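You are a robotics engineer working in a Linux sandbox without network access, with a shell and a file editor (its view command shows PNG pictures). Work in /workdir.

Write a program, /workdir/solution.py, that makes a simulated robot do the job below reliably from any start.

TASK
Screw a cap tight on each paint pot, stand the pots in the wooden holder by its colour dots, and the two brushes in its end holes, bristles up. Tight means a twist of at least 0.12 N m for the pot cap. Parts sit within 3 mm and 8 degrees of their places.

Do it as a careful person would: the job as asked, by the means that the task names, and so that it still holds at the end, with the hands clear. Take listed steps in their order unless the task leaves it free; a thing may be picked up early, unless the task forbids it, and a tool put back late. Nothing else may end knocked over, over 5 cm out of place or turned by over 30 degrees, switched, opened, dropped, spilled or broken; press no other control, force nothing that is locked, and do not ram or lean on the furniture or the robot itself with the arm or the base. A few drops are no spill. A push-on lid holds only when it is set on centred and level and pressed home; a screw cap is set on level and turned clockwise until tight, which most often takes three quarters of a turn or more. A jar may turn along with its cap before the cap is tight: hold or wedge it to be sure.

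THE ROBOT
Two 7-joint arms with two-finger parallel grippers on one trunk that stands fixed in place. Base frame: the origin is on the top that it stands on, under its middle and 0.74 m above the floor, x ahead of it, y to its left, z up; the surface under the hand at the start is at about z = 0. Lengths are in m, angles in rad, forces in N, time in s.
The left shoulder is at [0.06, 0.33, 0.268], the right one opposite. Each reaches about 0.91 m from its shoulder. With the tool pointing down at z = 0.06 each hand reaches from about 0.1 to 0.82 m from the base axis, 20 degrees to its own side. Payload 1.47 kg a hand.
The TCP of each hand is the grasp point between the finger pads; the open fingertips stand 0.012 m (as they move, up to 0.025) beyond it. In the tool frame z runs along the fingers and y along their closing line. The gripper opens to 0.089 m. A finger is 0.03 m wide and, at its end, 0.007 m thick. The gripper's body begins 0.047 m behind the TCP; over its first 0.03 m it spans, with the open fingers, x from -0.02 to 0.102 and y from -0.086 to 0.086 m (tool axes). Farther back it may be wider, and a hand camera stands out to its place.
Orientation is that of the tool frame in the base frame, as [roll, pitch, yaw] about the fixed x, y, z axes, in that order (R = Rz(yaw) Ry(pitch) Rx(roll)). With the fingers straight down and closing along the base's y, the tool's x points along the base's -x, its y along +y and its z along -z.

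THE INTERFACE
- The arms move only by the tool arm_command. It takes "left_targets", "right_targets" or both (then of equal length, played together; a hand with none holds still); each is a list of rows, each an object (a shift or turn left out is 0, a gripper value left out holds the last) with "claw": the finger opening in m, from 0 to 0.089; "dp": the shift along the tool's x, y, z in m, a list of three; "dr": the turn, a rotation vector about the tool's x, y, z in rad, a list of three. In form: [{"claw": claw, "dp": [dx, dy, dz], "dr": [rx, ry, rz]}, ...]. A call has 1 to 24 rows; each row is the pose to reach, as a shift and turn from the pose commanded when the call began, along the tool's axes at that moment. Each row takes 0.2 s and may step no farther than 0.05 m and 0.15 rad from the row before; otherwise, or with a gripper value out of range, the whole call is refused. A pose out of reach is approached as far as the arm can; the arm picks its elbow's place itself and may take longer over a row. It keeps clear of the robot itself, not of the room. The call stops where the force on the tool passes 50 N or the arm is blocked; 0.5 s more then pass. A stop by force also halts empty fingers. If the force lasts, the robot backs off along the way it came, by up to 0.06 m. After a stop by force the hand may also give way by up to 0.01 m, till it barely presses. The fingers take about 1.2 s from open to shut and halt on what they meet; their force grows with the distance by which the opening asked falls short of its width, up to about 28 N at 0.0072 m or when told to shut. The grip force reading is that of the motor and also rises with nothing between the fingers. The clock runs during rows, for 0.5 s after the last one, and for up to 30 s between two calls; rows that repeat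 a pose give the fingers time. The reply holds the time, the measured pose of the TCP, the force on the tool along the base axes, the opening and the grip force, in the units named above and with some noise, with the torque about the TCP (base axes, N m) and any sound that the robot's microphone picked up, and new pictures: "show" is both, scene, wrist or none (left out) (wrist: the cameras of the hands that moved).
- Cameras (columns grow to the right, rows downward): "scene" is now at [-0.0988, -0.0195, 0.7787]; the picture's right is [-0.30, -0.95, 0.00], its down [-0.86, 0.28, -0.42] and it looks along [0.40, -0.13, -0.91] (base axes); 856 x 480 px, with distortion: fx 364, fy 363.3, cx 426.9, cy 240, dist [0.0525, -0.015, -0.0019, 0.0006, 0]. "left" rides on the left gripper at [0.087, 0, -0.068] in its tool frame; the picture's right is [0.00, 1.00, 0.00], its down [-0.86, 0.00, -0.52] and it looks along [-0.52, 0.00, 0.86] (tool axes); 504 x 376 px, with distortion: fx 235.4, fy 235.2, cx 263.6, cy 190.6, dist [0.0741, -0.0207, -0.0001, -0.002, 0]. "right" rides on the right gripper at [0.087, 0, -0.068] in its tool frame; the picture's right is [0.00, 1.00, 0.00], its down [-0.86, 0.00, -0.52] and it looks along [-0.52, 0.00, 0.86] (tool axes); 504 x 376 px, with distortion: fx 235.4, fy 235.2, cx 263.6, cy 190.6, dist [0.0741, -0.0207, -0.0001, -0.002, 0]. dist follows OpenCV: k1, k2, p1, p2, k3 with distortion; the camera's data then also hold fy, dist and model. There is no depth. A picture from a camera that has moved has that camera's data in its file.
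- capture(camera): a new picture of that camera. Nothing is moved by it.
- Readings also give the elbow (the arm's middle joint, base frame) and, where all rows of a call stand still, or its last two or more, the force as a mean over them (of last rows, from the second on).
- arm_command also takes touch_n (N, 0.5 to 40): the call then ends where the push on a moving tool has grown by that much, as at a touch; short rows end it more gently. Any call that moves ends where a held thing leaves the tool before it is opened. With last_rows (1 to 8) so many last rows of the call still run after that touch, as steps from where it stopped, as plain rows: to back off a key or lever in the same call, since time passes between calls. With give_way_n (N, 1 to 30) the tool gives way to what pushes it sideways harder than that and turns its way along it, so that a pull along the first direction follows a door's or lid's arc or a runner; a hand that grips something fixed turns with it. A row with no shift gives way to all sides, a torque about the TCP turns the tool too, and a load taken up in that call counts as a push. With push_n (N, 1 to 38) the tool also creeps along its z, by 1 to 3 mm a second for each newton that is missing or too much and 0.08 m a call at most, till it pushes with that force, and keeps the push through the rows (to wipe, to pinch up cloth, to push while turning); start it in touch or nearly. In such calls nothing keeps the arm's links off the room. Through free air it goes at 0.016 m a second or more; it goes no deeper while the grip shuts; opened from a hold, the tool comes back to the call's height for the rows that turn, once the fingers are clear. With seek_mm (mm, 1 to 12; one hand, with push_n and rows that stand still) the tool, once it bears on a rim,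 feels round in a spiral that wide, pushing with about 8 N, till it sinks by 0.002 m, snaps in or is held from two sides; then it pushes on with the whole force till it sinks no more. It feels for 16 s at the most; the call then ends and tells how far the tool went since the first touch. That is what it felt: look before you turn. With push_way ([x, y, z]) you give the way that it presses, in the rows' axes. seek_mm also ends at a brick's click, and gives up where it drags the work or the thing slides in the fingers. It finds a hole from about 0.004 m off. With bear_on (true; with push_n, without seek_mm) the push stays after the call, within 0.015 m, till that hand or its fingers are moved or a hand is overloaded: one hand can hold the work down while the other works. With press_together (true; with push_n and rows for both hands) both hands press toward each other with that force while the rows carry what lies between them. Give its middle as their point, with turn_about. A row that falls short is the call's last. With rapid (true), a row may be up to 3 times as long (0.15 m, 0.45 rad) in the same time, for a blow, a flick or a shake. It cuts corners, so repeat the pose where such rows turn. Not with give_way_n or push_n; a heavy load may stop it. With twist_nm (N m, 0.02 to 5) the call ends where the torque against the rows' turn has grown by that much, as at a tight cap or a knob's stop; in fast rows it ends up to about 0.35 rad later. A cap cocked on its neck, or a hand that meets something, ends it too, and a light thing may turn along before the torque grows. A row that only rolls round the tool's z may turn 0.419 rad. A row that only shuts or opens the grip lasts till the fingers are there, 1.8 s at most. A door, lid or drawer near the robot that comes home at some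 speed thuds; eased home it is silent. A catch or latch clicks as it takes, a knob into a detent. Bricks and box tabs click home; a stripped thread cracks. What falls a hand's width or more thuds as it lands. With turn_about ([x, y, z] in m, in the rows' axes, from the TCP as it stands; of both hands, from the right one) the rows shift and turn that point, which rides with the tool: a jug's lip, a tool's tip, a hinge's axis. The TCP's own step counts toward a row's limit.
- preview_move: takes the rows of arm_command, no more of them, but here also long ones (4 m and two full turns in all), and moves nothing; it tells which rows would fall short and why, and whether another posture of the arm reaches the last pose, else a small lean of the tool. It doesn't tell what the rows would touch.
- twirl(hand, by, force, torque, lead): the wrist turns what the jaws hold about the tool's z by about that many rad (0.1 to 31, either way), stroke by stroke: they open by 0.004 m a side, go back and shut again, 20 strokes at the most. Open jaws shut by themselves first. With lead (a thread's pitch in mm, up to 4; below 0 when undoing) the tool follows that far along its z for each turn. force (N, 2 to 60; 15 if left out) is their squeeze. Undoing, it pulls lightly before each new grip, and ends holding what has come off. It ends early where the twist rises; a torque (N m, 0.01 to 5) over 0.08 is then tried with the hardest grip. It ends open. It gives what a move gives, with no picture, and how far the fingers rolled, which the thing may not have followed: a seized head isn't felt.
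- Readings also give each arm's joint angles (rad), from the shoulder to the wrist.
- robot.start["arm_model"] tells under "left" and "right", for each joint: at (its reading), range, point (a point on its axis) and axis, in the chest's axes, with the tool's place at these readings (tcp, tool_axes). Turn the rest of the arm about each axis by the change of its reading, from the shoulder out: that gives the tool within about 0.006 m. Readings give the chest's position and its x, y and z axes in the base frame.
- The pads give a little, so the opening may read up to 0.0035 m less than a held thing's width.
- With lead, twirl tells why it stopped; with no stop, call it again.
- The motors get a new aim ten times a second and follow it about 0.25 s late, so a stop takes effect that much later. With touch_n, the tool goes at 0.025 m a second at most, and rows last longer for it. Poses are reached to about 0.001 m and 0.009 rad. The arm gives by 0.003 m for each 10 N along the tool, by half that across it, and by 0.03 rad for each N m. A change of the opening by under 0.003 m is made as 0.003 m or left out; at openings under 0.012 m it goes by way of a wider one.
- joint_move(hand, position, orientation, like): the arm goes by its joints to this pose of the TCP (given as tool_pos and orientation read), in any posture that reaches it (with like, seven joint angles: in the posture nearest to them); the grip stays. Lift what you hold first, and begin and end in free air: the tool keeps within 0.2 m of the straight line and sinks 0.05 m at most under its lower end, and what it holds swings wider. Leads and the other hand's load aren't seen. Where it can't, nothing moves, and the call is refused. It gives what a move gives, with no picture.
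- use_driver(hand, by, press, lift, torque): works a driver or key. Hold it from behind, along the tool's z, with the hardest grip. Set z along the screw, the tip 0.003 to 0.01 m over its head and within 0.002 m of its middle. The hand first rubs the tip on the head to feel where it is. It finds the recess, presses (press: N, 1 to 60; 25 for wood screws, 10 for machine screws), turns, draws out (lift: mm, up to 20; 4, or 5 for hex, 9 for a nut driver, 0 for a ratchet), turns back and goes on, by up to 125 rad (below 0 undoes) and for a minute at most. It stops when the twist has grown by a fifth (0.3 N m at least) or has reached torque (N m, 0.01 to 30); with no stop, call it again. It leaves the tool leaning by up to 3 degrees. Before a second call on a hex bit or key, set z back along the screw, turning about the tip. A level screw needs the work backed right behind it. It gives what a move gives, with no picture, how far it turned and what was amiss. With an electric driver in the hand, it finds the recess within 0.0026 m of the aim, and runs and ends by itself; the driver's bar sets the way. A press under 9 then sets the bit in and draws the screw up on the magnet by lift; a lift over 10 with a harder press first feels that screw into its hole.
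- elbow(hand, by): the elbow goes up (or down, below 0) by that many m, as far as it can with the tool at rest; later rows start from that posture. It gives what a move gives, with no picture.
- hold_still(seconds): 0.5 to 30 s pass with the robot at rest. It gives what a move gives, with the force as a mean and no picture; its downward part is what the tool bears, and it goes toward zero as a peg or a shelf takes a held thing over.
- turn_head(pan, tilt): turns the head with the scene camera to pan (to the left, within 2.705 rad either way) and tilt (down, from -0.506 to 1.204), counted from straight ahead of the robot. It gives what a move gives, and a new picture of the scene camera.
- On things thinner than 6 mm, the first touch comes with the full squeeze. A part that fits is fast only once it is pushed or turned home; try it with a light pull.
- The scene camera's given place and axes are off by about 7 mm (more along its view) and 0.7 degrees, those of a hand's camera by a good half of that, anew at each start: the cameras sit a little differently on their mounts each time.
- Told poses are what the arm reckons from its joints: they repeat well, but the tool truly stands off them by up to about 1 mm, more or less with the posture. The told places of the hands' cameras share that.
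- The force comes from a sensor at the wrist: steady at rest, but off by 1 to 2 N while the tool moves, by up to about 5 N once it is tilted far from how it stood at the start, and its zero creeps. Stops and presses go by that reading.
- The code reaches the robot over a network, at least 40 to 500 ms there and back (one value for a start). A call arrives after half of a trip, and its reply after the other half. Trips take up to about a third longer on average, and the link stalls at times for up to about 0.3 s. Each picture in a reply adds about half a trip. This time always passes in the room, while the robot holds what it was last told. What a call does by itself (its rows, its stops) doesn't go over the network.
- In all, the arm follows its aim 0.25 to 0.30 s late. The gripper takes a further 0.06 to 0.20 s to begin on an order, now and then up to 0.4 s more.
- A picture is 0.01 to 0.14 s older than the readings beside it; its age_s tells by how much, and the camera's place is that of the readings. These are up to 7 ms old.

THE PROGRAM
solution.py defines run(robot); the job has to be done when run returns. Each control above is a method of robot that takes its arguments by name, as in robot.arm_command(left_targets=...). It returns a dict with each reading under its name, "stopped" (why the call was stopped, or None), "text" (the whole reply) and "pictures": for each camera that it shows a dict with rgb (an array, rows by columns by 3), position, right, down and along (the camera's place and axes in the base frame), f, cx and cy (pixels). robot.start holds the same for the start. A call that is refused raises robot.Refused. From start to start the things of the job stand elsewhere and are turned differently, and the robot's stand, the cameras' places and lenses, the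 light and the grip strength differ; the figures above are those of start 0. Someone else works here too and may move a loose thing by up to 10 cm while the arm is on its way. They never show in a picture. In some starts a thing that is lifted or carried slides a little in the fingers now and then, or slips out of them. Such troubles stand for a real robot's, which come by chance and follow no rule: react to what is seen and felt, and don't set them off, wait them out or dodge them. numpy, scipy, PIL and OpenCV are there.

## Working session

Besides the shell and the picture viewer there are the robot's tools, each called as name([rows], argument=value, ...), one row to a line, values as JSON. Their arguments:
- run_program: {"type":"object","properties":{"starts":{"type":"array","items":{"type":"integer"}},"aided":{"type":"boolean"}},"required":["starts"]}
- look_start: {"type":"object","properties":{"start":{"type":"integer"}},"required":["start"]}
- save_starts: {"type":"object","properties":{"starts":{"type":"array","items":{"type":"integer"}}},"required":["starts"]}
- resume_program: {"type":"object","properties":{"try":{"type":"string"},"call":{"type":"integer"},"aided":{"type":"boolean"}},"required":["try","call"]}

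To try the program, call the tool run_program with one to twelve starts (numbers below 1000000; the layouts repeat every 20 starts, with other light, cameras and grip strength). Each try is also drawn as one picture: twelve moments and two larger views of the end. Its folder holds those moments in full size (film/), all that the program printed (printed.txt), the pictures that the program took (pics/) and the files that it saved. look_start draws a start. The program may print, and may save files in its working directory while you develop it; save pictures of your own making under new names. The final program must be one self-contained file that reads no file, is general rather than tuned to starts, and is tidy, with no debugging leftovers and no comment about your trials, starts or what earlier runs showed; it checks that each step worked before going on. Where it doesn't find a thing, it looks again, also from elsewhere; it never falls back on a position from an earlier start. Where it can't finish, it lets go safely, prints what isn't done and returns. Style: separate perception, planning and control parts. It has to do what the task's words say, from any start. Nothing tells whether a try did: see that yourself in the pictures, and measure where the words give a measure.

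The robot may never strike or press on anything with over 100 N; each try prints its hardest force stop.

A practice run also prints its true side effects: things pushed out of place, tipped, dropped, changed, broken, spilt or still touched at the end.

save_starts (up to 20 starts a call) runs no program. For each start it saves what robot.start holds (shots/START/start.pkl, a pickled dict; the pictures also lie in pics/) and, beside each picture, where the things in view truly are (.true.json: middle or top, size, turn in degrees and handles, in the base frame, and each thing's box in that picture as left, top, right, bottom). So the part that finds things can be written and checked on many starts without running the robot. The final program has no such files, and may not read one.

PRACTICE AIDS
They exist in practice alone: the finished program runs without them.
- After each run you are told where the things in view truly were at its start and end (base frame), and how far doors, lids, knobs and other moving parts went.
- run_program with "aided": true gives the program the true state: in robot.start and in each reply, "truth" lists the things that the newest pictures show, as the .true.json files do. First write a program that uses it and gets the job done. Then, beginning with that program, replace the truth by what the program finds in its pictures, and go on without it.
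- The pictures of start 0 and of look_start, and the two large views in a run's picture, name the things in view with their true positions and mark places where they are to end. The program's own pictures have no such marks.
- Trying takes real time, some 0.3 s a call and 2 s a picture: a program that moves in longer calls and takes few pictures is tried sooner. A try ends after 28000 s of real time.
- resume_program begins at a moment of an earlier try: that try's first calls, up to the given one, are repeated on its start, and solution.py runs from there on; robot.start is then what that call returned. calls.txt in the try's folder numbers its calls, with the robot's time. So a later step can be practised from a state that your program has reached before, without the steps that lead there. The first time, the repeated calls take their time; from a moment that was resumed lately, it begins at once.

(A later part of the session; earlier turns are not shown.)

```bash
cd /workdir && ls && wc -l src/*.py && cat build.py && cat p_stop.py && cat dbg.py
```

```text
__pycache__
_all.py
build.py
dbg.py
dev2.py
devlib.py
dump.py
dump.txt
e1.py
e2.py
ed.py
geo.py
kin.py
lint.py
m.png
mont.py
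mounts.pkl
p_drift.py
p_ret.py
p_stop.py
p_survey.py
per.py
pics
runs
shots
solution.py
src
src_bak1
src_bak2
start0
t_a.py
t_b.py
t_br.py
t_brush.py
t_cal.py
t_col.py
t_dbg.py
t_dim.py
t_dim2.py
t_fix.py
t_hold.py
t_ik.py
t_plan.py
t_post.py
t_prof.py
t_sph.py
t_stats.py
t_sv.py
t_x.py
truth20.pkl
view
  200 src/a_base.py
  243 src/b_view.py
  145 src/c_shape.py
  137 src/d_holder.py
  266 src/e_world.py
  119 src/f_chain.py
  268 src/g_plan.py
  152 src/h_arm.py
  358 src/i_work.py
   95 src/j_job.py
 1983 total
"""python3 build.py [patch files...]: concatenates src (and dev patches) into solution.py"""
import glob,sys
s=''.join(open(f).read() for f in sorted(glob.glob('/workdir/src/[a-z]_*.py')))
for p in sys.argv[1:]: s+='\n\n'+open(p).read()
compile(s,'solution.py','exec'); open('/workdir/solution.py','w').write(s); print(len(s.splitlines()),'lines')
Job.PATIENCE=7
# ---- dev patch
import time as _t, traceback as _tb, pickle as _pk
np.set_printoptions(precision=1,suppress=True,linewidth=200)
_S={'rig':None,'truth':None,'n':0,'depth':0,'pic':-1,'rec':[],'calls':[]}
def _now(): return _S['rig'].reading['time'] if _S['rig'] else 0
_F=[]
def _log(*a):
    if not _F: _F.append(open('log.txt','w'))
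    _print('%6.1f #%d'%(_now(),_S['n']),'  '*_S['depth'],*a,flush=True,file=_F[0])
import builtins as _b
_print=_b.print
def print(*a):
    _log('>>>',*a)
    if not str(a[0]).startswith(('cap the','tighten the','stand ')): _print('%.0f'%_now(),str(a[0])[:900 if 'Trace' in str(a[0]) else 170],flush=True)
_call=Rig.call
def _c(self,control,**k):
    _S['rig']=self; r=_call(self,control,**k); _S['n']+=1
    if control in('capture','turn_head'): _S['pic']+=1
    if r.get('truth'): _S['truth']=r['truth']
    _S['calls'].append((control,_S['pic'],{x:y for x,y in r.items() if x not in('pictures','text') and (x!='truth' or control=='capture')}))
    if r.get('stopped') and 'changed by as' not in r['stopped']: _log('stop',control,r['stopped'][:150])
    if 'out of reach' in r['text']: _log('TEXT',r['text'][:400].replace('\n',' | '))
    for l in r['text'].split('\n'):
        if any(w in l for w in('sound','heard','thud','crack','click')): _log('SOUND',l[:150])
    return r
Rig.call=_c
def _err(th,pose=None):
    pose=pose or th.pose
    if not _S['truth']: return ''
    key={'cap':'cap','brush':'brush'}.get(th.name,'paint pot'); c=pose.pos
    if th.name in PAINTS: c=pose.pos+(0.02195-th.shape.length/2)*pose.z
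    T=[x for x in _S['truth'] if key in x['name']]
    if not T: return 'no truth'
    x=min(T,key=lambda x:norm(np.array(x['centre'])-c)); s='err %s tilt %s'%((c-np.array(x['centre']))*1e3,x.get('tilt'))
    C=[y for y in _S['truth'] if 'cap' in y['name'] and norm(np.subtract(y['centre'],x['centre']))<0.03]
    return s+(' capz %.0f'%(1e3*norm(np.subtract(C[0]['centre'],x['centre']))) if th.stage and C else '')
def _th(t): return '%s%s %s t%.0f %s'%(t,'' if t.stage is None else int(t.stage),t.pose.pos*1e3,np.degrees(t.pose.tilt),_err(t))
def _rd(r): return f"{r.side[0]} {r.tool.pos*1e3} az{math.degrees(azimuth_of(r.tool.axes[:,0])):.0f} tilt{180-math.degrees(r.tool.tilt):.0f} c{r.cost:.2f} o{r.opening*1e3:.0f} q{r.joints}"
def _wrap(cls,name,before=None,after=None):
    f=getattr(cls,name)
    def g(self,*a,**k):
        if before: _log(name,before(self,*a,**k))
        _S['depth']+=bool(before)
        try: r=f(self,*a,**k)
        finally: _S['depth']-=bool(before)
        if after: _log(name+':',after(self,r,*a,**k))
        return r
    setattr(cls,name,g)
def _P(p): return (p.pos,p.axes)
def _V(v): return dict(pic=v._pic,pos=v.pos,axes=v.axes,tool=v.tool and _P(v.tool),opening=v.opening)
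def _T(t): return (t.name,_P(t.pose),t.stage and int(t.stage)) if t.stage!=0 else (t.name,_P(t.pose),0)
def _W(w): return dict(mat=(_P(w.mat.pose),w.mat.leaflet_foot),holder=(_P(w.holder.pose),w.holder.paints),things=[_T(t) for t in w.things],rests=[(_P(s.pose),s.half) for s in w.rests])
_vi=View.__init__
def _vinit(self,*a,**k): _vi(self,*a,**k); self._pic=_S['pic']
View.__init__=_vinit
def _record(cls,name,f):
    o=getattr(cls,name)
    def g(self,*a): _S['rec'].append(dict(what=name,n=_S['n'],truth=_S['truth'],**f(self,*a))); return o(self,*a)
    setattr(cls,name,g)
_record(World,'track',lambda w,v,it,sc=():dict(view=_V(v),world=_W(w),item=w.things.index(it) if isinstance(it,Thing) else None,screens=[(_P(s.pose),s.half) for s in sc]))
_record(World,'take_stock',lambda w,vs:dict(views=[_V(v) for v in vs],world=_W(w)))
_giv=grip_in_view
def grip_in_view(view,shape,grip):
    _S['rec'].append(dict(what='grip',n=_S['n'],truth=_S['truth'],view=_V(view),grip=_P(grip),shape='cap' if shape is CAP else 'brush' if shape is BRUSH else [(k[0],int(k[1])) for k,s in POTS.items() if s is shape][0]))
    g=_giv(view,shape,grip)
    if norm(g.pos-grip.pos)>0.002 or angle_between(g.z,grip.z)>0.07: _log('SLID',(g.pos-grip.pos)*1e3,'%.0f deg'%np.degrees(angle_between(g.z,grip.z)))
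    if g is grip: _log('UNSEEN')
    return g
def _stock(w,r,*a): return 'holder %s %.1f\n'%(w.holder.pose.pos*1e3,np.degrees(azimuth_of(w.holder.pose.axes[:,0])))+'\n'.join('         '+_th(t) for t in w.things)
_wrap(World,'take_stock',None,_stock)
_wrap(World,'track',None,lambda w,r,v,it,*a:'p%d '%v._pic+(_th(it) if isinstance(it,Thing) else 'holder %s %.2f'%(it.pose.pos*1e3,np.degrees(azimuth_of(it.pose.axes[:,0])))))
_wrap(Worker,'_calibrate',None,lambda w,r,*a:'mounts %s %s %s mat %s %.3f'%(w.arms['left'].mount*1e3,w.arms['right'].mount*1e3,w.rig.scene_mount*1e3,w.world.mat.pose.pos*1e3,w.world.mat.leaflet_foot))
_wrap(Worker,'travel',lambda w,r,g=None:_rd(r))
_wrap(Worker,'check_load',None,lambda w,r,arm:'p%d grip %s z %s %s'%(r._pic,arm.load.grip.pos*1e3,np.degrees(arm.load.grip.z),_th(arm.load.thing)))
_wrap(Arm,'clasp',None,lambda a,r,s:'%s %.4f tool %s'%(a.side,a.opening,a.tool.pos*1e3))
_wrap(Worker,'lower',None,lambda w,r,arm,seat,n:'%s off %s'%(r,(arm.tool.pos-w.seated_tool(arm,seat).pos)*1e3))
_wrap(Worker,'feel_in',None,lambda w,r,arm,seat:'%s off %s'%(r,(arm.tool.pos-w.seated_tool(arm,seat).pos)*1e3))
_tw=Arm.twist_about
_TW=[]
def _twa(self,p): r=_tw(self,p); _TW.append(r); return r
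Arm.twist_about=_twa
def _tws(*a):
    x=np.reshape(_TW,(-1,2))*[1,-1]; x=(x-x[0])*100; _TW.clear(); return ' '.join('%.0f/%.0f'%tuple(p) for p in x[1:])
_wrap(Worker,'tighten',None,_tws)
for _n in ('survey','run_down','recover','set_aside','unload','withdraw'):
    _wrap(Worker,_n,lambda *a,**k:'')
_run=run
def run(robot):
    t=_t.process_time()
    try: _run(robot)
    except Exception: print(_tb.format_exc())
    _log('cpu %.1f'%(_t.process_time()-t))
    _pk.dump(dict(rec=_S['rec'],calls=_S['calls']),open('rec.pkl','wb'))
```

```bash
cd /workdir && cat src/a_base.py src/i_work.py src/j_job.py
```

```text
"""Paint set: cap the six pots, stand them in the holder by colour, stand the brushes in its end holes.

Parts of this file:
  geometry    small helpers and the sizes of the kit and of the hand
  perception  pictures -> places of the mat, holder, pots, caps and brushes
  planning    arm kinematics, clearances, choice of hand, grasp and path
  control     motion of one arm; the skills; the job
Lengths are in m, angles in rad, all in the robot's base frame unless said otherwise.
"""
import copy
import itertools
import math
from collections import Counter
from contextlib import suppress
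from dataclasses import dataclass, field
from enum import IntEnum
from functools import partial

import cv2
import numpy as np
from scipy.optimize import linear_sum_assignment
from scipy.spatial.transform import Rotation

# ======================================================================================
# Geometry
# ======================================================================================

X, Y, UP = np.eye(3)

MAT_TOP = 0.009
MAT_SIZE = np.array([0.53, 0.56])
LEAFLET_WIDTH, LEAFLET_TOP, LEAFLET_LEAN = 0.42, 0.274, math.radians(29)
HOLDER_SIZE = np.array([0.068, 0.330, 0.024])
HOLDER_TOP = MAT_TOP + HOLDER_SIZE[2]
HOLE_DEPTH = 0.018
# Middles of the holder's marks, from the middle of its top; its x points from the dots to the sockets.
SOCKETS = np.array([[0.007, 0.042 * (2.5 - i), 0.0] for i in range(6)])
DOTS = SOCKETS - [0.0295, 0.0, 0.0]
END_HOLES = np.array([[0.007, 0.148, 0.0], [0.007, -0.148, 0.0]])
REST_HEIGHT = 0.0247        # of a brush's axis, on its two blocks
NECK_DEPTH = 0.0065         # how far a cap goes over the neck before its thread bears
THREAD_LEAD = 0.003 / math.tau
FINGER_HALF_WIDTH = 0.015
WIDE_OPEN = 0.088


class Setback(Exception):
    """A step did not go as planned; the job looks at everything again and goes on from there."""


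def unit(v):
    v = np.asarray(v, float)
    return v / (np.linalg.norm(v, axis=-1, keepdims=True) + 1e-12)


def norm(v):
    return float(np.linalg.norm(v))


def wrap(angle):
    return (angle + math.pi) % math.tau - math.pi


def turn(vector):
    """Rotation matrix of a rotation vector."""
    return cv2.Rodrigues(np.asarray(vector, float))[0]


def turn_of(matrix):
    """Rotation vector of a rotation matrix."""
    return Rotation.from_matrix(matrix).as_rotvec()


def heading(azimuth):
    return np.array([math.cos(azimuth), math.sin(azimuth), 0.0])


def azimuth_of(v):
    return math.atan2(v[1], v[0])


def at_height(point, z):
    return np.array([point[0], point[1], z], float)


def apart(a, b):
    """Distance seen from above."""
    return math.hypot(a[0] - b[0], a[1] - b[1])


def angle_between(a, b):
    return math.acos(float(np.clip(unit(a) @ unit(b), -1.0, 1.0)))


def swing(a, b):
    """Rotation vector of the shortest turn that takes direction a to direction b."""
    normal = np.cross(a, b)
    if norm(normal) < 1e-9:
        normal = np.cross(a, X if abs(a[0]) < 0.9 else Y)
    return unit(normal) * angle_between(a, b)


def ramp(value, zero, one):
    return np.clip((value - zero) / (one - zero), 0.0, 1.0)


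@dataclass(frozen=True, eq=False)
class Pose:
    """A frame: its origin, and its axes as the columns of a matrix."""
    pos: np.ndarray
    axes: np.ndarray

    @staticmethod
    def along(pos, z):
        """The frame with that z axis whose y axis lies level."""
        tilt = angle_between(UP, z)
        return Pose(np.asarray(pos, float), turn(azimuth_of(z) * UP) @ turn(tilt * Y) if tilt > 0.02 else np.eye(3))

    @property
    def z(self):
        return self.axes[:, 2]

    @property
    def tilt(self):
        return angle_between(UP, self.z)

    def place(self, points):
        return points @ self.axes.T + self.pos

    def local(self, points):
        return (points - self.pos) @ self.axes

    def __matmul__(self, inner):
        return Pose(self.place(inner.pos), self.axes @ inner.axes)

    def inverse(self):
        return Pose(-self.pos @ self.axes, self.axes.T)

    def shifted(self, by):
        return Pose(self.pos + by, self.axes)

    def turned(self, vector, about=None):
        about, matrix = self.pos if about is None else about, turn(vector)
        return Pose(about + matrix @ (self.pos - about), matrix @ self.axes)


def between(a, b, share):
    return Pose(a.pos + share * (b.pos - a.pos), turn(share * turn_of(b.axes @ a.axes.T)) @ a.axes)


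def turn_between(a, b):
    return norm(turn_of(b.axes @ a.axes.T))


def stacked(poses):
    return np.array([pose.pos for pose in poses]), np.array([pose.axes for pose in poses])


@dataclass(frozen=True, eq=False)
class Solid:
    """A box, or a cylinder about its z axis, given by its half sizes."""
    pose: Pose
    half: tuple
    cylinder: bool = False

    def distance(self, points):
        p = np.abs(self.pose.local(points))
        out = p - self.half
        if self.cylinder:
            out = np.stack([np.hypot(p[..., 0], p[..., 1]) - self.half[0], out[..., 2]], -1)
        return np.linalg.norm(np.maximum(out, 0), axis=-1) + np.minimum(out.max(-1), 0)

    def hides(self, eye, points):
        start = self.pose.local(eye)
        way = self.pose.local(points) - start + 1e-12
        near, far = (-np.sign(way) * self.half - start) / way, (np.sign(way) * self.half - start) / way
        enter, leave = np.maximum(near.max(-1), 0.0), np.minimum(far.min(-1), 1.0)
        if not self.cylinder:
            return enter < leave
        closest = np.clip(-(way[..., :2] @ start[:2]) / np.sum(way[..., :2] ** 2, -1), enter, leave)
        return (enter < leave) & (np.linalg.norm(start[:2] + closest[..., None] * way[..., :2], axis=-1) < self.half[0])


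def level_pose(x, y, z, yaw=0.0):
    return Pose(np.array([x, y, z], float), turn(yaw * UP))


def hand_axes(camera_azimuth, lean=0.0):
    """Fingers down with the camera towards an azimuth; a lean above 0 raises the camera's side."""
    return turn(camera_azimuth * UP) @ turn(-lean * Y) @ np.diag([1.0, -1.0, -1.0])


def fingertip(opening):
    """How far the fingertips stand beyond the TCP: they swing on links of 55 mm."""
    return math.sqrt(0.055 ** 2 - (opening / 2 - 0.0089) ** 2) - 0.030


def finger_thickness(behind_tip):
    return np.interp(behind_tip, [0.0, 0.012, 0.035, 0.058, 0.085], [0.007, 0.009, 0.014, 0.034, 0.042])



SAFE_HEIGHT = 0.075         # whatever is this high clears any pot
TIGHT_TWIST = 0.25          # N m, twice what the task asks for
# Offsets at which a cap is tried on its neck in turn; x lies towards the camera, the way it judges worst.
CAP_NUDGES = 0.0015 * np.array([0 * X, 0 * X, X, -X, Y, -Y])


class Worker:
    """The skills. Each one checks what it did, and raises Setback if that is not as it should be."""

    def __init__(self, robot):
        self.rig = Rig(robot)
        self.arms = self.rig.arms
        self.world = World()
        self.planner = Planner(robot.start, self.world, self.arms)
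        self.calibrated = False
        self.latest = None       # the Reach last made for

    # ----- getting about

    def travel(self, reach, goal=None):
        """Brings an arm to a Reach, or to a goal near it. Big changes of posture go by the joints."""
        arm, chain, goal = self.arms[reach.side], self.planner.chains[reach.side], goal or reach.tool
        self.latest = reach
        far = np.abs(arm.joints - reach.joints).max() > 0.7
        by_joints = (far and not arm.load) or angle_between(arm.tool.z, goal.z) > 0.8
        lowest = JUMP_HEIGHT if by_joints else SAFE_HEIGHT + arm.hang() if apart(arm.tool.pos, goal.pos) > 0.03 else 0.0
        stops = self.planner.route(arm.side, goal, reach.joints, lowest)
        if not by_joints:
            arm.move(*[arm.corrected(pose) for pose in (*chain.poses(filled_in(stops)), goal)])
            return
        poses = chain.poses(stops)
        if arm.aim.pos[2] < poses[0].pos[2] - 0.003:
            arm.move(poses[0])
        for pose, joints in zip(poses[1:], stops[1:]):
            arm.jump(pose, joints)
        if goal.pos[2] < arm.aim.pos[2] - 0.003:
            arm.move(goal)

    def park(self, side):
        park = self.planner.parks[side]
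        if norm(self.arms[side].tool.pos - park.tool.pos) > 0.01 or turn_between(self.arms[side].tool, park.tool) > 0.1:
            self.travel(park)

    def employ(self, reach, goal=None):
        """Parks the other arm and brings this one, empty, to a Reach or to a goal near it."""
        self.park(OTHER[reach.side])
        try:
            self.travel(reach, goal)
        except Setback:
            self.park(reach.side)
            self.travel(reach, goal)
        return self.arms[reach.side]

    # ----- looking

    def survey(self):
        """Looks at the whole kit, with the scene camera and from several sides with the hands' cameras."""
        world = self.world
        for side in self.arms:
            self.park(side)
        scene = self.rig.look() if self.calibrated else self._find_kit()
        views = {side: self._tour(side, self._holder_stops(side)) for side in self.arms}
        if not self.calibrated:
            scene, views = self._calibrate(scene, views)
        views = [*views["left"], *views["right"]]
        holder = Holder.find(views, world.mat, world.holder.paints)
        if holder is None or holder.refit(views, 0.002) < 0.35:
            raise Setback("the holder was not found")
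        world.shift_holder(holder.pose)
        world.take_stock(views + [scene])
        for side in self.arms:
            if world.missing():
                views += self._tour(side, self._outer_stops(side))
                world.take_stock(views + [scene])

    def _find_kit(self):
        for gaze in (None, (0.0, 1.1), (-0.5, 1.0), (0.5, 1.0)):
            if gaze:
                self.rig.call("turn_head", pan=gaze[0], tilt=gaze[1])
            scene = self.rig.look()
            mat = Mat.find([scene])
            holder = mat and Holder.find([scene], mat)
            if holder:
                self.world.mat, self.world.holder = mat, holder
                return scene
        raise Setback("the mat with the holder was not found")

    def _holder_stops(self, side):
        low = 0.21 if self.calibrated else 0.15
        stops = ((0.0, 0.13, 0.21, 0.9), (-0.04, 0.0, low, -0.3), (0.0, 0.12, 0.21, -1.6), (0.02, -0.01, low, -2.9))
        return [(at_height(self.world.holder.pose.pos + x * X + OUTWARD[side] * y * Y, z), OUTWARD[side] * azimuth)
                for x, y, z, azimuth in stops]

    def _outer_stops(self, side):
        stops = ((-0.2, 0.08, 0.0), (-0.14, 0.22, 0.0), (0.0, 0.27, 1.6), (-0.02, 0.2, -1.6))
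        return [(at_height(self.world.mat.pose.place(np.array([x, OUTWARD[side] * y, 0.0])), 0.24), OUTWARD[side] * azimuth)
                for x, y, azimuth in stops]

    def _tour(self, side, stops):
        views = []
        for point, azimuth in stops:
            reach = self.planner.viewpoint(side, point, azimuth)
            if reach:
                views.append(self.employ(reach).look())
        return views

    def _calibrate(self, scene, views):
        """Finds how the three cameras sit on their mounts; returns the pictures corrected for it."""
        world, rough = self.world, self.world.holder
        for side, arm in self.arms.items():
            mount = hand_camera_mount(views[side], world.mat, rough) if len(views[side]) > 2 else None
            if mount is None:
                raise Setback(f"the {side} hand's camera could not be set against the holder")
            arm.mount, views[side] = mount, [view.remounted(mount) for view in views[side]]
        close = [*views["left"], *views["right"]]
        mat, holder = Mat.find(close), Holder.find(close, world.mat)
        if not (mat and holder):
            raise Setback("the mat with the holder was not found")
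        world.mat, world.holder = mat, holder
        self.rig.scene_mount = scene_camera_mount(scene, [mat, holder], rough.pose.pos - holder.pose.pos)
        self.planner.choose_parks()
        self.calibrated = True
        return scene.remounted(self.rig.scene_mount), views

    def check_load(self, arm):
        """Measures anew how a thing sits in the fingers; returns the picture."""
        view, load = arm.look(), arm.load
        load.grip = grip_in_view(view, load.thing.shape, load.grip)
        load.thing.pose = view.tool @ load.grip
        return view

    # ----- taking and placing

    def take(self, thing, plan):
        """Shuts a hand on a thing, after a close look; `plan` gives the Reach for the thing as it is known."""
        reach = plan()
        for _ in range(4):
            tips = reach.tool.place(hand_spheres(reach.opening)[:, :3])[:, 2].min()
            rise = max(SAFE_HEIGHT, thing.pose.pos[2] + thing.shape.reach_down(-thing.pose.z) + 0.02) - tips
            arm = self.employ(reach, drawn_back(reach.tool, reach.tool.pos[2] + rise))
            arm.open(reach.opening)
            self.world.track(arm.look(), thing)
            last, reach = reach, plan()
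            if (reach.side == last.side and abs(reach.opening - last.opening) < 0.001
                    and apart(reach.tool.pos, last.tool.pos) < 0.012 and turn_between(reach.tool, last.tool) < 0.3):
                break
        else:
            raise Setback(f"the {thing} does not stay put")
        goal = arm.corrected(reach.tool)
        arm.move(drawn_back(goal, arm.aim.pos[2] - 0.008))
        if not arm.move(goal, step=0.01, touch_n=3.0) and arm.tool.pos[2] > reach.tool.pos[2] + 0.002:
            raise Setback(f"the fingers met something on the way to the {thing}")
        arm.clasp(thing.shape)
        return arm, reach

    def lift(self, arm, thing):
        """Lifts what the fingers are shut on, and looks how it hangs."""
        grip, mat = arm.tool.inverse() @ thing.pose, self.world.mat
        origin = Seat(mat, mat.pose.local(thing.foot), axis=tuple(thing.pose.z))
        arm.load = Load(thing, grip.shifted(-(grip.pos + thing.shape.held.mean() * grip.z)[1] * Y), origin)
        self.world.things.remove(thing)
        arm.move(arm.aim.shifted(0.04 * UP), step=0.02)
        self.check_load(arm)

    def place(self, arm, seat):
        """Puts the thing in a hand on a seat and lets go of it."""
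        thing = arm.load.thing
        for nudge in CAP_NUDGES if isinstance(seat.host, Thing) else np.zeros((3, 3)):
            self.bring_over(arm, seat)
            if self.lower(arm, seat, turn(azimuth_of(arm.tool.axes[:, 0]) * UP) @ nudge):
                break
        else:
            if seat.host is not self.world.holder or not self.feel_in(arm, seat):
                raise Setback(f"the {thing} does not go home")
        thing.pose = seat.pose_for(thing.shape)
        self.world.things.append(thing)
        self.let_go(arm, thing.shape.width + 0.012)

    def seated_tool(self, arm, seat):
        """The tool pose at which the thing in the hand is on the seat."""
        held, target = arm.tool @ arm.load.grip, seat.pose_for(arm.load.thing.shape)
        return arm.tool.turned(swing(held.z, target.z), held.pos).shifted(target.pos - held.pos)

    def bring_over(self, arm, seat):
        """Brings the thing in a hand just over a seat's rim, by pictures that show both."""
        load, on_mat = arm.load, seat.host is self.world.mat
        for looks in range(8):
            goal = self.seated_tool(arm, seat).shifted((seat.depth + 0.004) * UP)
            off, too_high = apart(goal.pos, arm.tool.pos), arm.tool.pos[2] - goal.pos[2]
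            if off > 0.015 or turn_between(goal, arm.tool) > 0.12 or too_high > 0.04:
                reach = cheapest(self.planner.placings(arm.side, load.thing.shape, load.grip, seat), f"set down the {load.thing}")
                self.travel(reach, reach.tool.shifted((seat.depth + 0.022) * UP))
            elif looks and (on_mat or (off < 0.002 and abs(too_high) < 0.003)):
                return
            elif looks:
                way = [arm.corrected(pose) for pose in (raised(goal, arm.tool.pos[2] - 0.008), goal)]
                if not arm.move(*way, step=0.005, touch_n=5.0):
                    raise Setback(f"the {load.thing} met something over its place")
            view = self.check_load(arm)
            if not on_mat:
                self.world.track(view, seat.host, [load.thing.solid])
        raise Setback(f"the {load.thing} could not be lined up")

    def lower(self, arm, seat, nudge):
        """Lowers the thing until it bears, and tells whether it is home; if not, raises it again."""
        goal = self.seated_tool(arm, seat).shifted(nudge)
        way = [arm.corrected(goal.shifted(height * UP)) for height in (seat.depth + 0.003, -0.006)]
        touched = not arm.move(*way, step=0.003 if seat.depth else 0.004, touch_n=4.0)
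        if touched and arm.tool.pos[2] < goal.pos[2] + (0.003 if seat.depth else 0.006):
            return True
        arm.move(arm.corrected(raised(arm.tool, goal.pos[2] + seat.depth + 0.004)))
        return False

    def feel_in(self, arm, seat):
        """Finds a hole in the holder by touch, and tells whether the thing is home."""
        self.bring_over(arm, seat)
        goal = self.seated_tool(arm, seat)
        if not arm.move(arm.corrected(goal), step=0.003, touch_n=2.0):
            arm.feel_down()
        return arm.tool.pos[2] < goal.pos[2] + 0.003

    def let_go(self, arm, opening):
        """Opens the fingers and draws them back."""
        arm.open(opening)
        back = arm.aim.shifted(-0.03 * arm.aim.z)
        arm.move(back, back.shifted(0.02 * UP), step=0.02)

    def carry(self, thing, seat):
        arm, _ = self.take(thing, partial(self.planner.transfer, thing, seat))
        self.lift(arm, thing)
        self.place(arm, seat)

    def set_aside(self, thing):
        self.carry(thing, self.planner.relay(thing))

    def move_thing(self, thing, seat):
        """Takes a thing to a seat; by way of free places on the mat if no hand can do it in one go."""
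        for other in self.world.in_the_way(thing, seat):
            self.set_aside(other)
        for _ in range(3):
            if not can(self.planner.transfer, thing, seat):
                self.set_aside(thing)
        self.carry(thing, seat)

    # ----- screwing

    def screw_tight(self, pot):
        """Runs a pot's cap down where the pot stands, then tightens it while the other hand holds the pot."""
        arm = self.run_down(pot)
        self.lift(arm, pot)
        turner = self.planner.vise(arm.side, pot, arm.load.grip)
        self.travel(turner)
        pot.pose = arm.tool @ arm.load.grip
        helper = self.arms[OTHER[arm.side]]
        helper.open(VISE_OPENING)
        self.travel(self.planner.steadying(helper.side, pot.foot, 0.11))
        self.check_load(arm)
        if pot.pose.tilt > 0.1 or apart(pot.pose.pos, arm.tool.pos) > 0.005:
            raise Setback(f"the {pot} hangs askew in the fingers")
        standoff = helper.aim
        try:
            hold = helper.corrected(self.planner.steadying(helper.side, pot.foot, 0.0).tool)
            helper.move(hold.shifted(-0.05 * hold.z), step=0.02)
            if not helper.move(hold, step=0.01, touch_n=4.0):
                raise Setback(f"the second hand met something on the way to the {pot}")
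            self.tighten(pot, arm, helper, turner.sweep)
        finally:
            helper.open(VISE_OPENING)
            helper.move(standoff)
        self.park(helper.side)
        self.place(arm, arm.load.origin)

    @staticmethod
    def stroke(start, sweep, step):
        """Poses that turn the hand clockwise and follow the thread."""
        return [start.turned(-angle * UP).shifted(-angle * THREAD_LEAD * UP)
                for angle in np.linspace(0, sweep, math.ceil(sweep / step) + 1)]

    def run_down(self, pot):
        """Turns a cap, stroke by stroke, until it is seen to be most of the way down; returns the arm that holds it."""
        turned = 0.0
        while turned < 2.5 * math.tau:
            arm, reach = self.take(pot, partial(self.planner.screwing, pot))
            start, top = arm.aim, arm.tool.pos[2]
            pressing = start.shifted(-0.004 * UP)        # this keeps the pot from turning along
            arm.follow(self.stroke(pressing, reach.sweep, 0.14), twist_nm=TIGHT_TWIST)
            arm.move(Pose(start.pos - (top - arm.tool.pos[2]) * UP, arm.aim.axes))
            if pot.stage == Stage.SCREWED:
                return arm
            self.let_go(arm, reach.opening)
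            turned += reach.sweep
        raise Setback(f"the cap of the {pot} does not go down its thread")

    def tighten(self, pot, arm, helper, longest):
        """The helper takes the pot's body; the cap is turned in small steps until both wrists feel the twist."""
        def twists():
            return np.array([arm.twist_about(pot.pose.pos), -helper.twist_about(pot.pose.pos)])

        start, rest = arm.aim, twists()
        helper.clasp(POTS[pot.name, Stage.OPEN])
        for _ in range(50):
            twist, left = min(twists() - rest), longest - turn_between(start, arm.aim)
            if twist >= TIGHT_TWIST:
                return
            if left < 0.1:
                self.take_again(arm, start)
            else:
                arm.follow(self.stroke(arm.aim, min(0.06 + 0.9 * (TIGHT_TWIST - max(twist, 0.0)), left), 0.06)[1:])
        raise Setback(f"the cap of the {pot} does not come tight")

    @staticmethod
    def take_again(arm, start):
        """Lets go of the cap of a pot that the other hand holds, turns back to the start of a stroke, and takes it again."""
        load = arm.load
        arm.open(VISE_OPENING)
        try:
            arm.move(Pose(arm.aim.pos, start.axes))
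        finally:
            arm.clasp(CAP)
            arm.load = load

    # ----- after a setback

    def recover(self):
        """Notes what was tried in vain, puts down what a hand still holds, and gets both hands clear."""
        if self.latest:
            self.planner.failed.append(self.latest)
        for arm in sorted(self.arms.values(), key=lambda arm: arm.load is not None):
            if arm.load:
                self.unload(arm)
            self.withdraw(arm)

    def unload(self, arm):
        """Puts a thing down where it was taken, or else on a free place, or else right below."""
        shape = arm.load.thing.shape
        for seat in [arm.load.origin, *self.planner.free_seats(shape, X if shape is BRUSH else UP)]:
            if arm.load and arm.holds(shape):
                with suppress(Setback):
                    self.place(arm, seat)
        held, arm.load = arm.load and arm.opening > 0.004, None
        if held:
            with suppress(Setback):
                arm.move(Pose(at_height(arm.aim.pos, 0.0), arm.aim.axes), step=0.005, touch_n=3.0)

    def withdraw(self, arm):
        """Parks an empty hand; where no path is found or the arm balks, it first edges away."""
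        if arm.shut:
            arm.open(arm.opening + 0.008)
        park = self.planner.parks[arm.side]
        for way in (-arm.tool.z, UP, unit(park.tool.pos - arm.tool.pos), UP):
            if arm.tool.pos[2] > 0.12:
                with suppress(Setback):
                    return self.park(arm.side)
            with suppress(Setback):
                arm.move(arm.aim.shifted(0.05 * way), step=0.01, touch_n=5.0)
        arm.jump(park.tool, park.joints)


class Job:
    """Works through the task's steps in their order, and starts from a fresh survey after any setback."""

    TRIES = 6                # for one step
    PATIENCE = 24            # setbacks in all

    def __init__(self, robot):
        self.worker = Worker(robot)
        self.world = self.worker.world
        self.tight = set()       # paints whose cap was felt to be tight
        self.tries = Counter()

    def run(self):
        troubled = False
        for _ in range(self.PATIENCE):
            step = "look at the kit"
            try:
                if troubled:
                    self.worker.recover()
                troubled = False
                self.worker.survey()
                self.tight &= {pot.name for pot in self.world.things if pot.stage}
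                if self.next_step() is None:
                    break
                while (todo := self.next_step()) is not None:
                    step, action = todo
                    self.tries[step] += 1
                    print(step)
                    action()
            except Setback as setback:
                print(f"setback while trying to {step}: {setback}")
                troubled = True
        self.finish()

    def steps(self):
        """What is left to do, in order, as (name, action); the action is None while a thing for it is missing."""
        world = self.world
        pots = {paint: next(iter(world.named(paint)), None) for paint in world.holder.paints}
        for paint, pot in pots.items():
            if not pot or pot.stage == Stage.OPEN:
                yield f"cap the {paint} pot", pot and world.named("cap") and partial(self.cap, pot)
            if paint not in self.tight:
                yield f"tighten the {paint} pot", pot and pot.stage and partial(self.tighten, pot)
        for (paint, pot), socket in zip(pots.items(), SOCKETS):
            seat = Seat.in_holder(world.holder, socket)
            if not (pot and seat.holds(pot)):
                yield f"stand the {paint} pot in the holder", pot and paint in self.tight and partial(self.stand, pot, seat)
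        seats = [Seat.in_holder(world.holder, hole) for hole in END_HOLES]
        loose = [brush for brush in world.named("brush") if not any(seat.holds(brush) for seat in seats)]
        for end, seat in zip(("first", "second"), seats):
            if not any(seat.holds(brush) for brush in world.named("brush")):
                brush = min(loose, key=lambda brush: norm(brush.pose.pos - seat.pose_for(BRUSH).pos), default=None)
                yield f"stand a brush in the {end} end hole", brush and partial(self.stand, brush, seat)

    def next_step(self):
        return next(((name, action) for name, action in self.steps() if action and self.tries[name] < self.TRIES), None)

    def make_ready(self, pot):
        """Moves a pot that does not stand where a hand can turn its cap."""
        for _ in range(2):
            if pot.pose.tilt > 0.15 or (pot.stage != Stage.CAPPED and not can(self.worker.planner.screwing, pot)):
                self.worker.set_aside(pot)

    def cap(self, pot):
        self.make_ready(pot)
        caps = self.world.named("cap")
        pots = [other for other in self.world.things if other.stage == Stage.OPEN]
        distances = np.array([[norm(cap.pose.pos - other.pose.pos) for cap in caps] for other in pots])
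        pairs = dict(zip(*linear_sum_assignment(distances ** 2)))
        cap = caps[pairs.get(pots.index(pot), distances[pots.index(pot)].argmin())]
        self.worker.move_thing(cap, Seat.on_pot(pot))
        self.world.things.remove(cap)
        pot.restage(Stage.CAPPED)

    def tighten(self, pot):
        self.make_ready(pot)
        self.worker.screw_tight(pot)
        self.tight.add(pot.name)

    def stand(self, thing, seat):
        self.worker.move_thing(thing, seat)

    def finish(self):
        try:
            self.worker.recover()
        except Setback as setback:
            print(f"the hands could not be parked: {setback}")
        left = [name for name, _ in self.steps()] if self.world.holder else ["the whole job"]
        print("not done: " + "; ".join(left) if left else "all done")


def run(robot):
    Job(robot).run()
```

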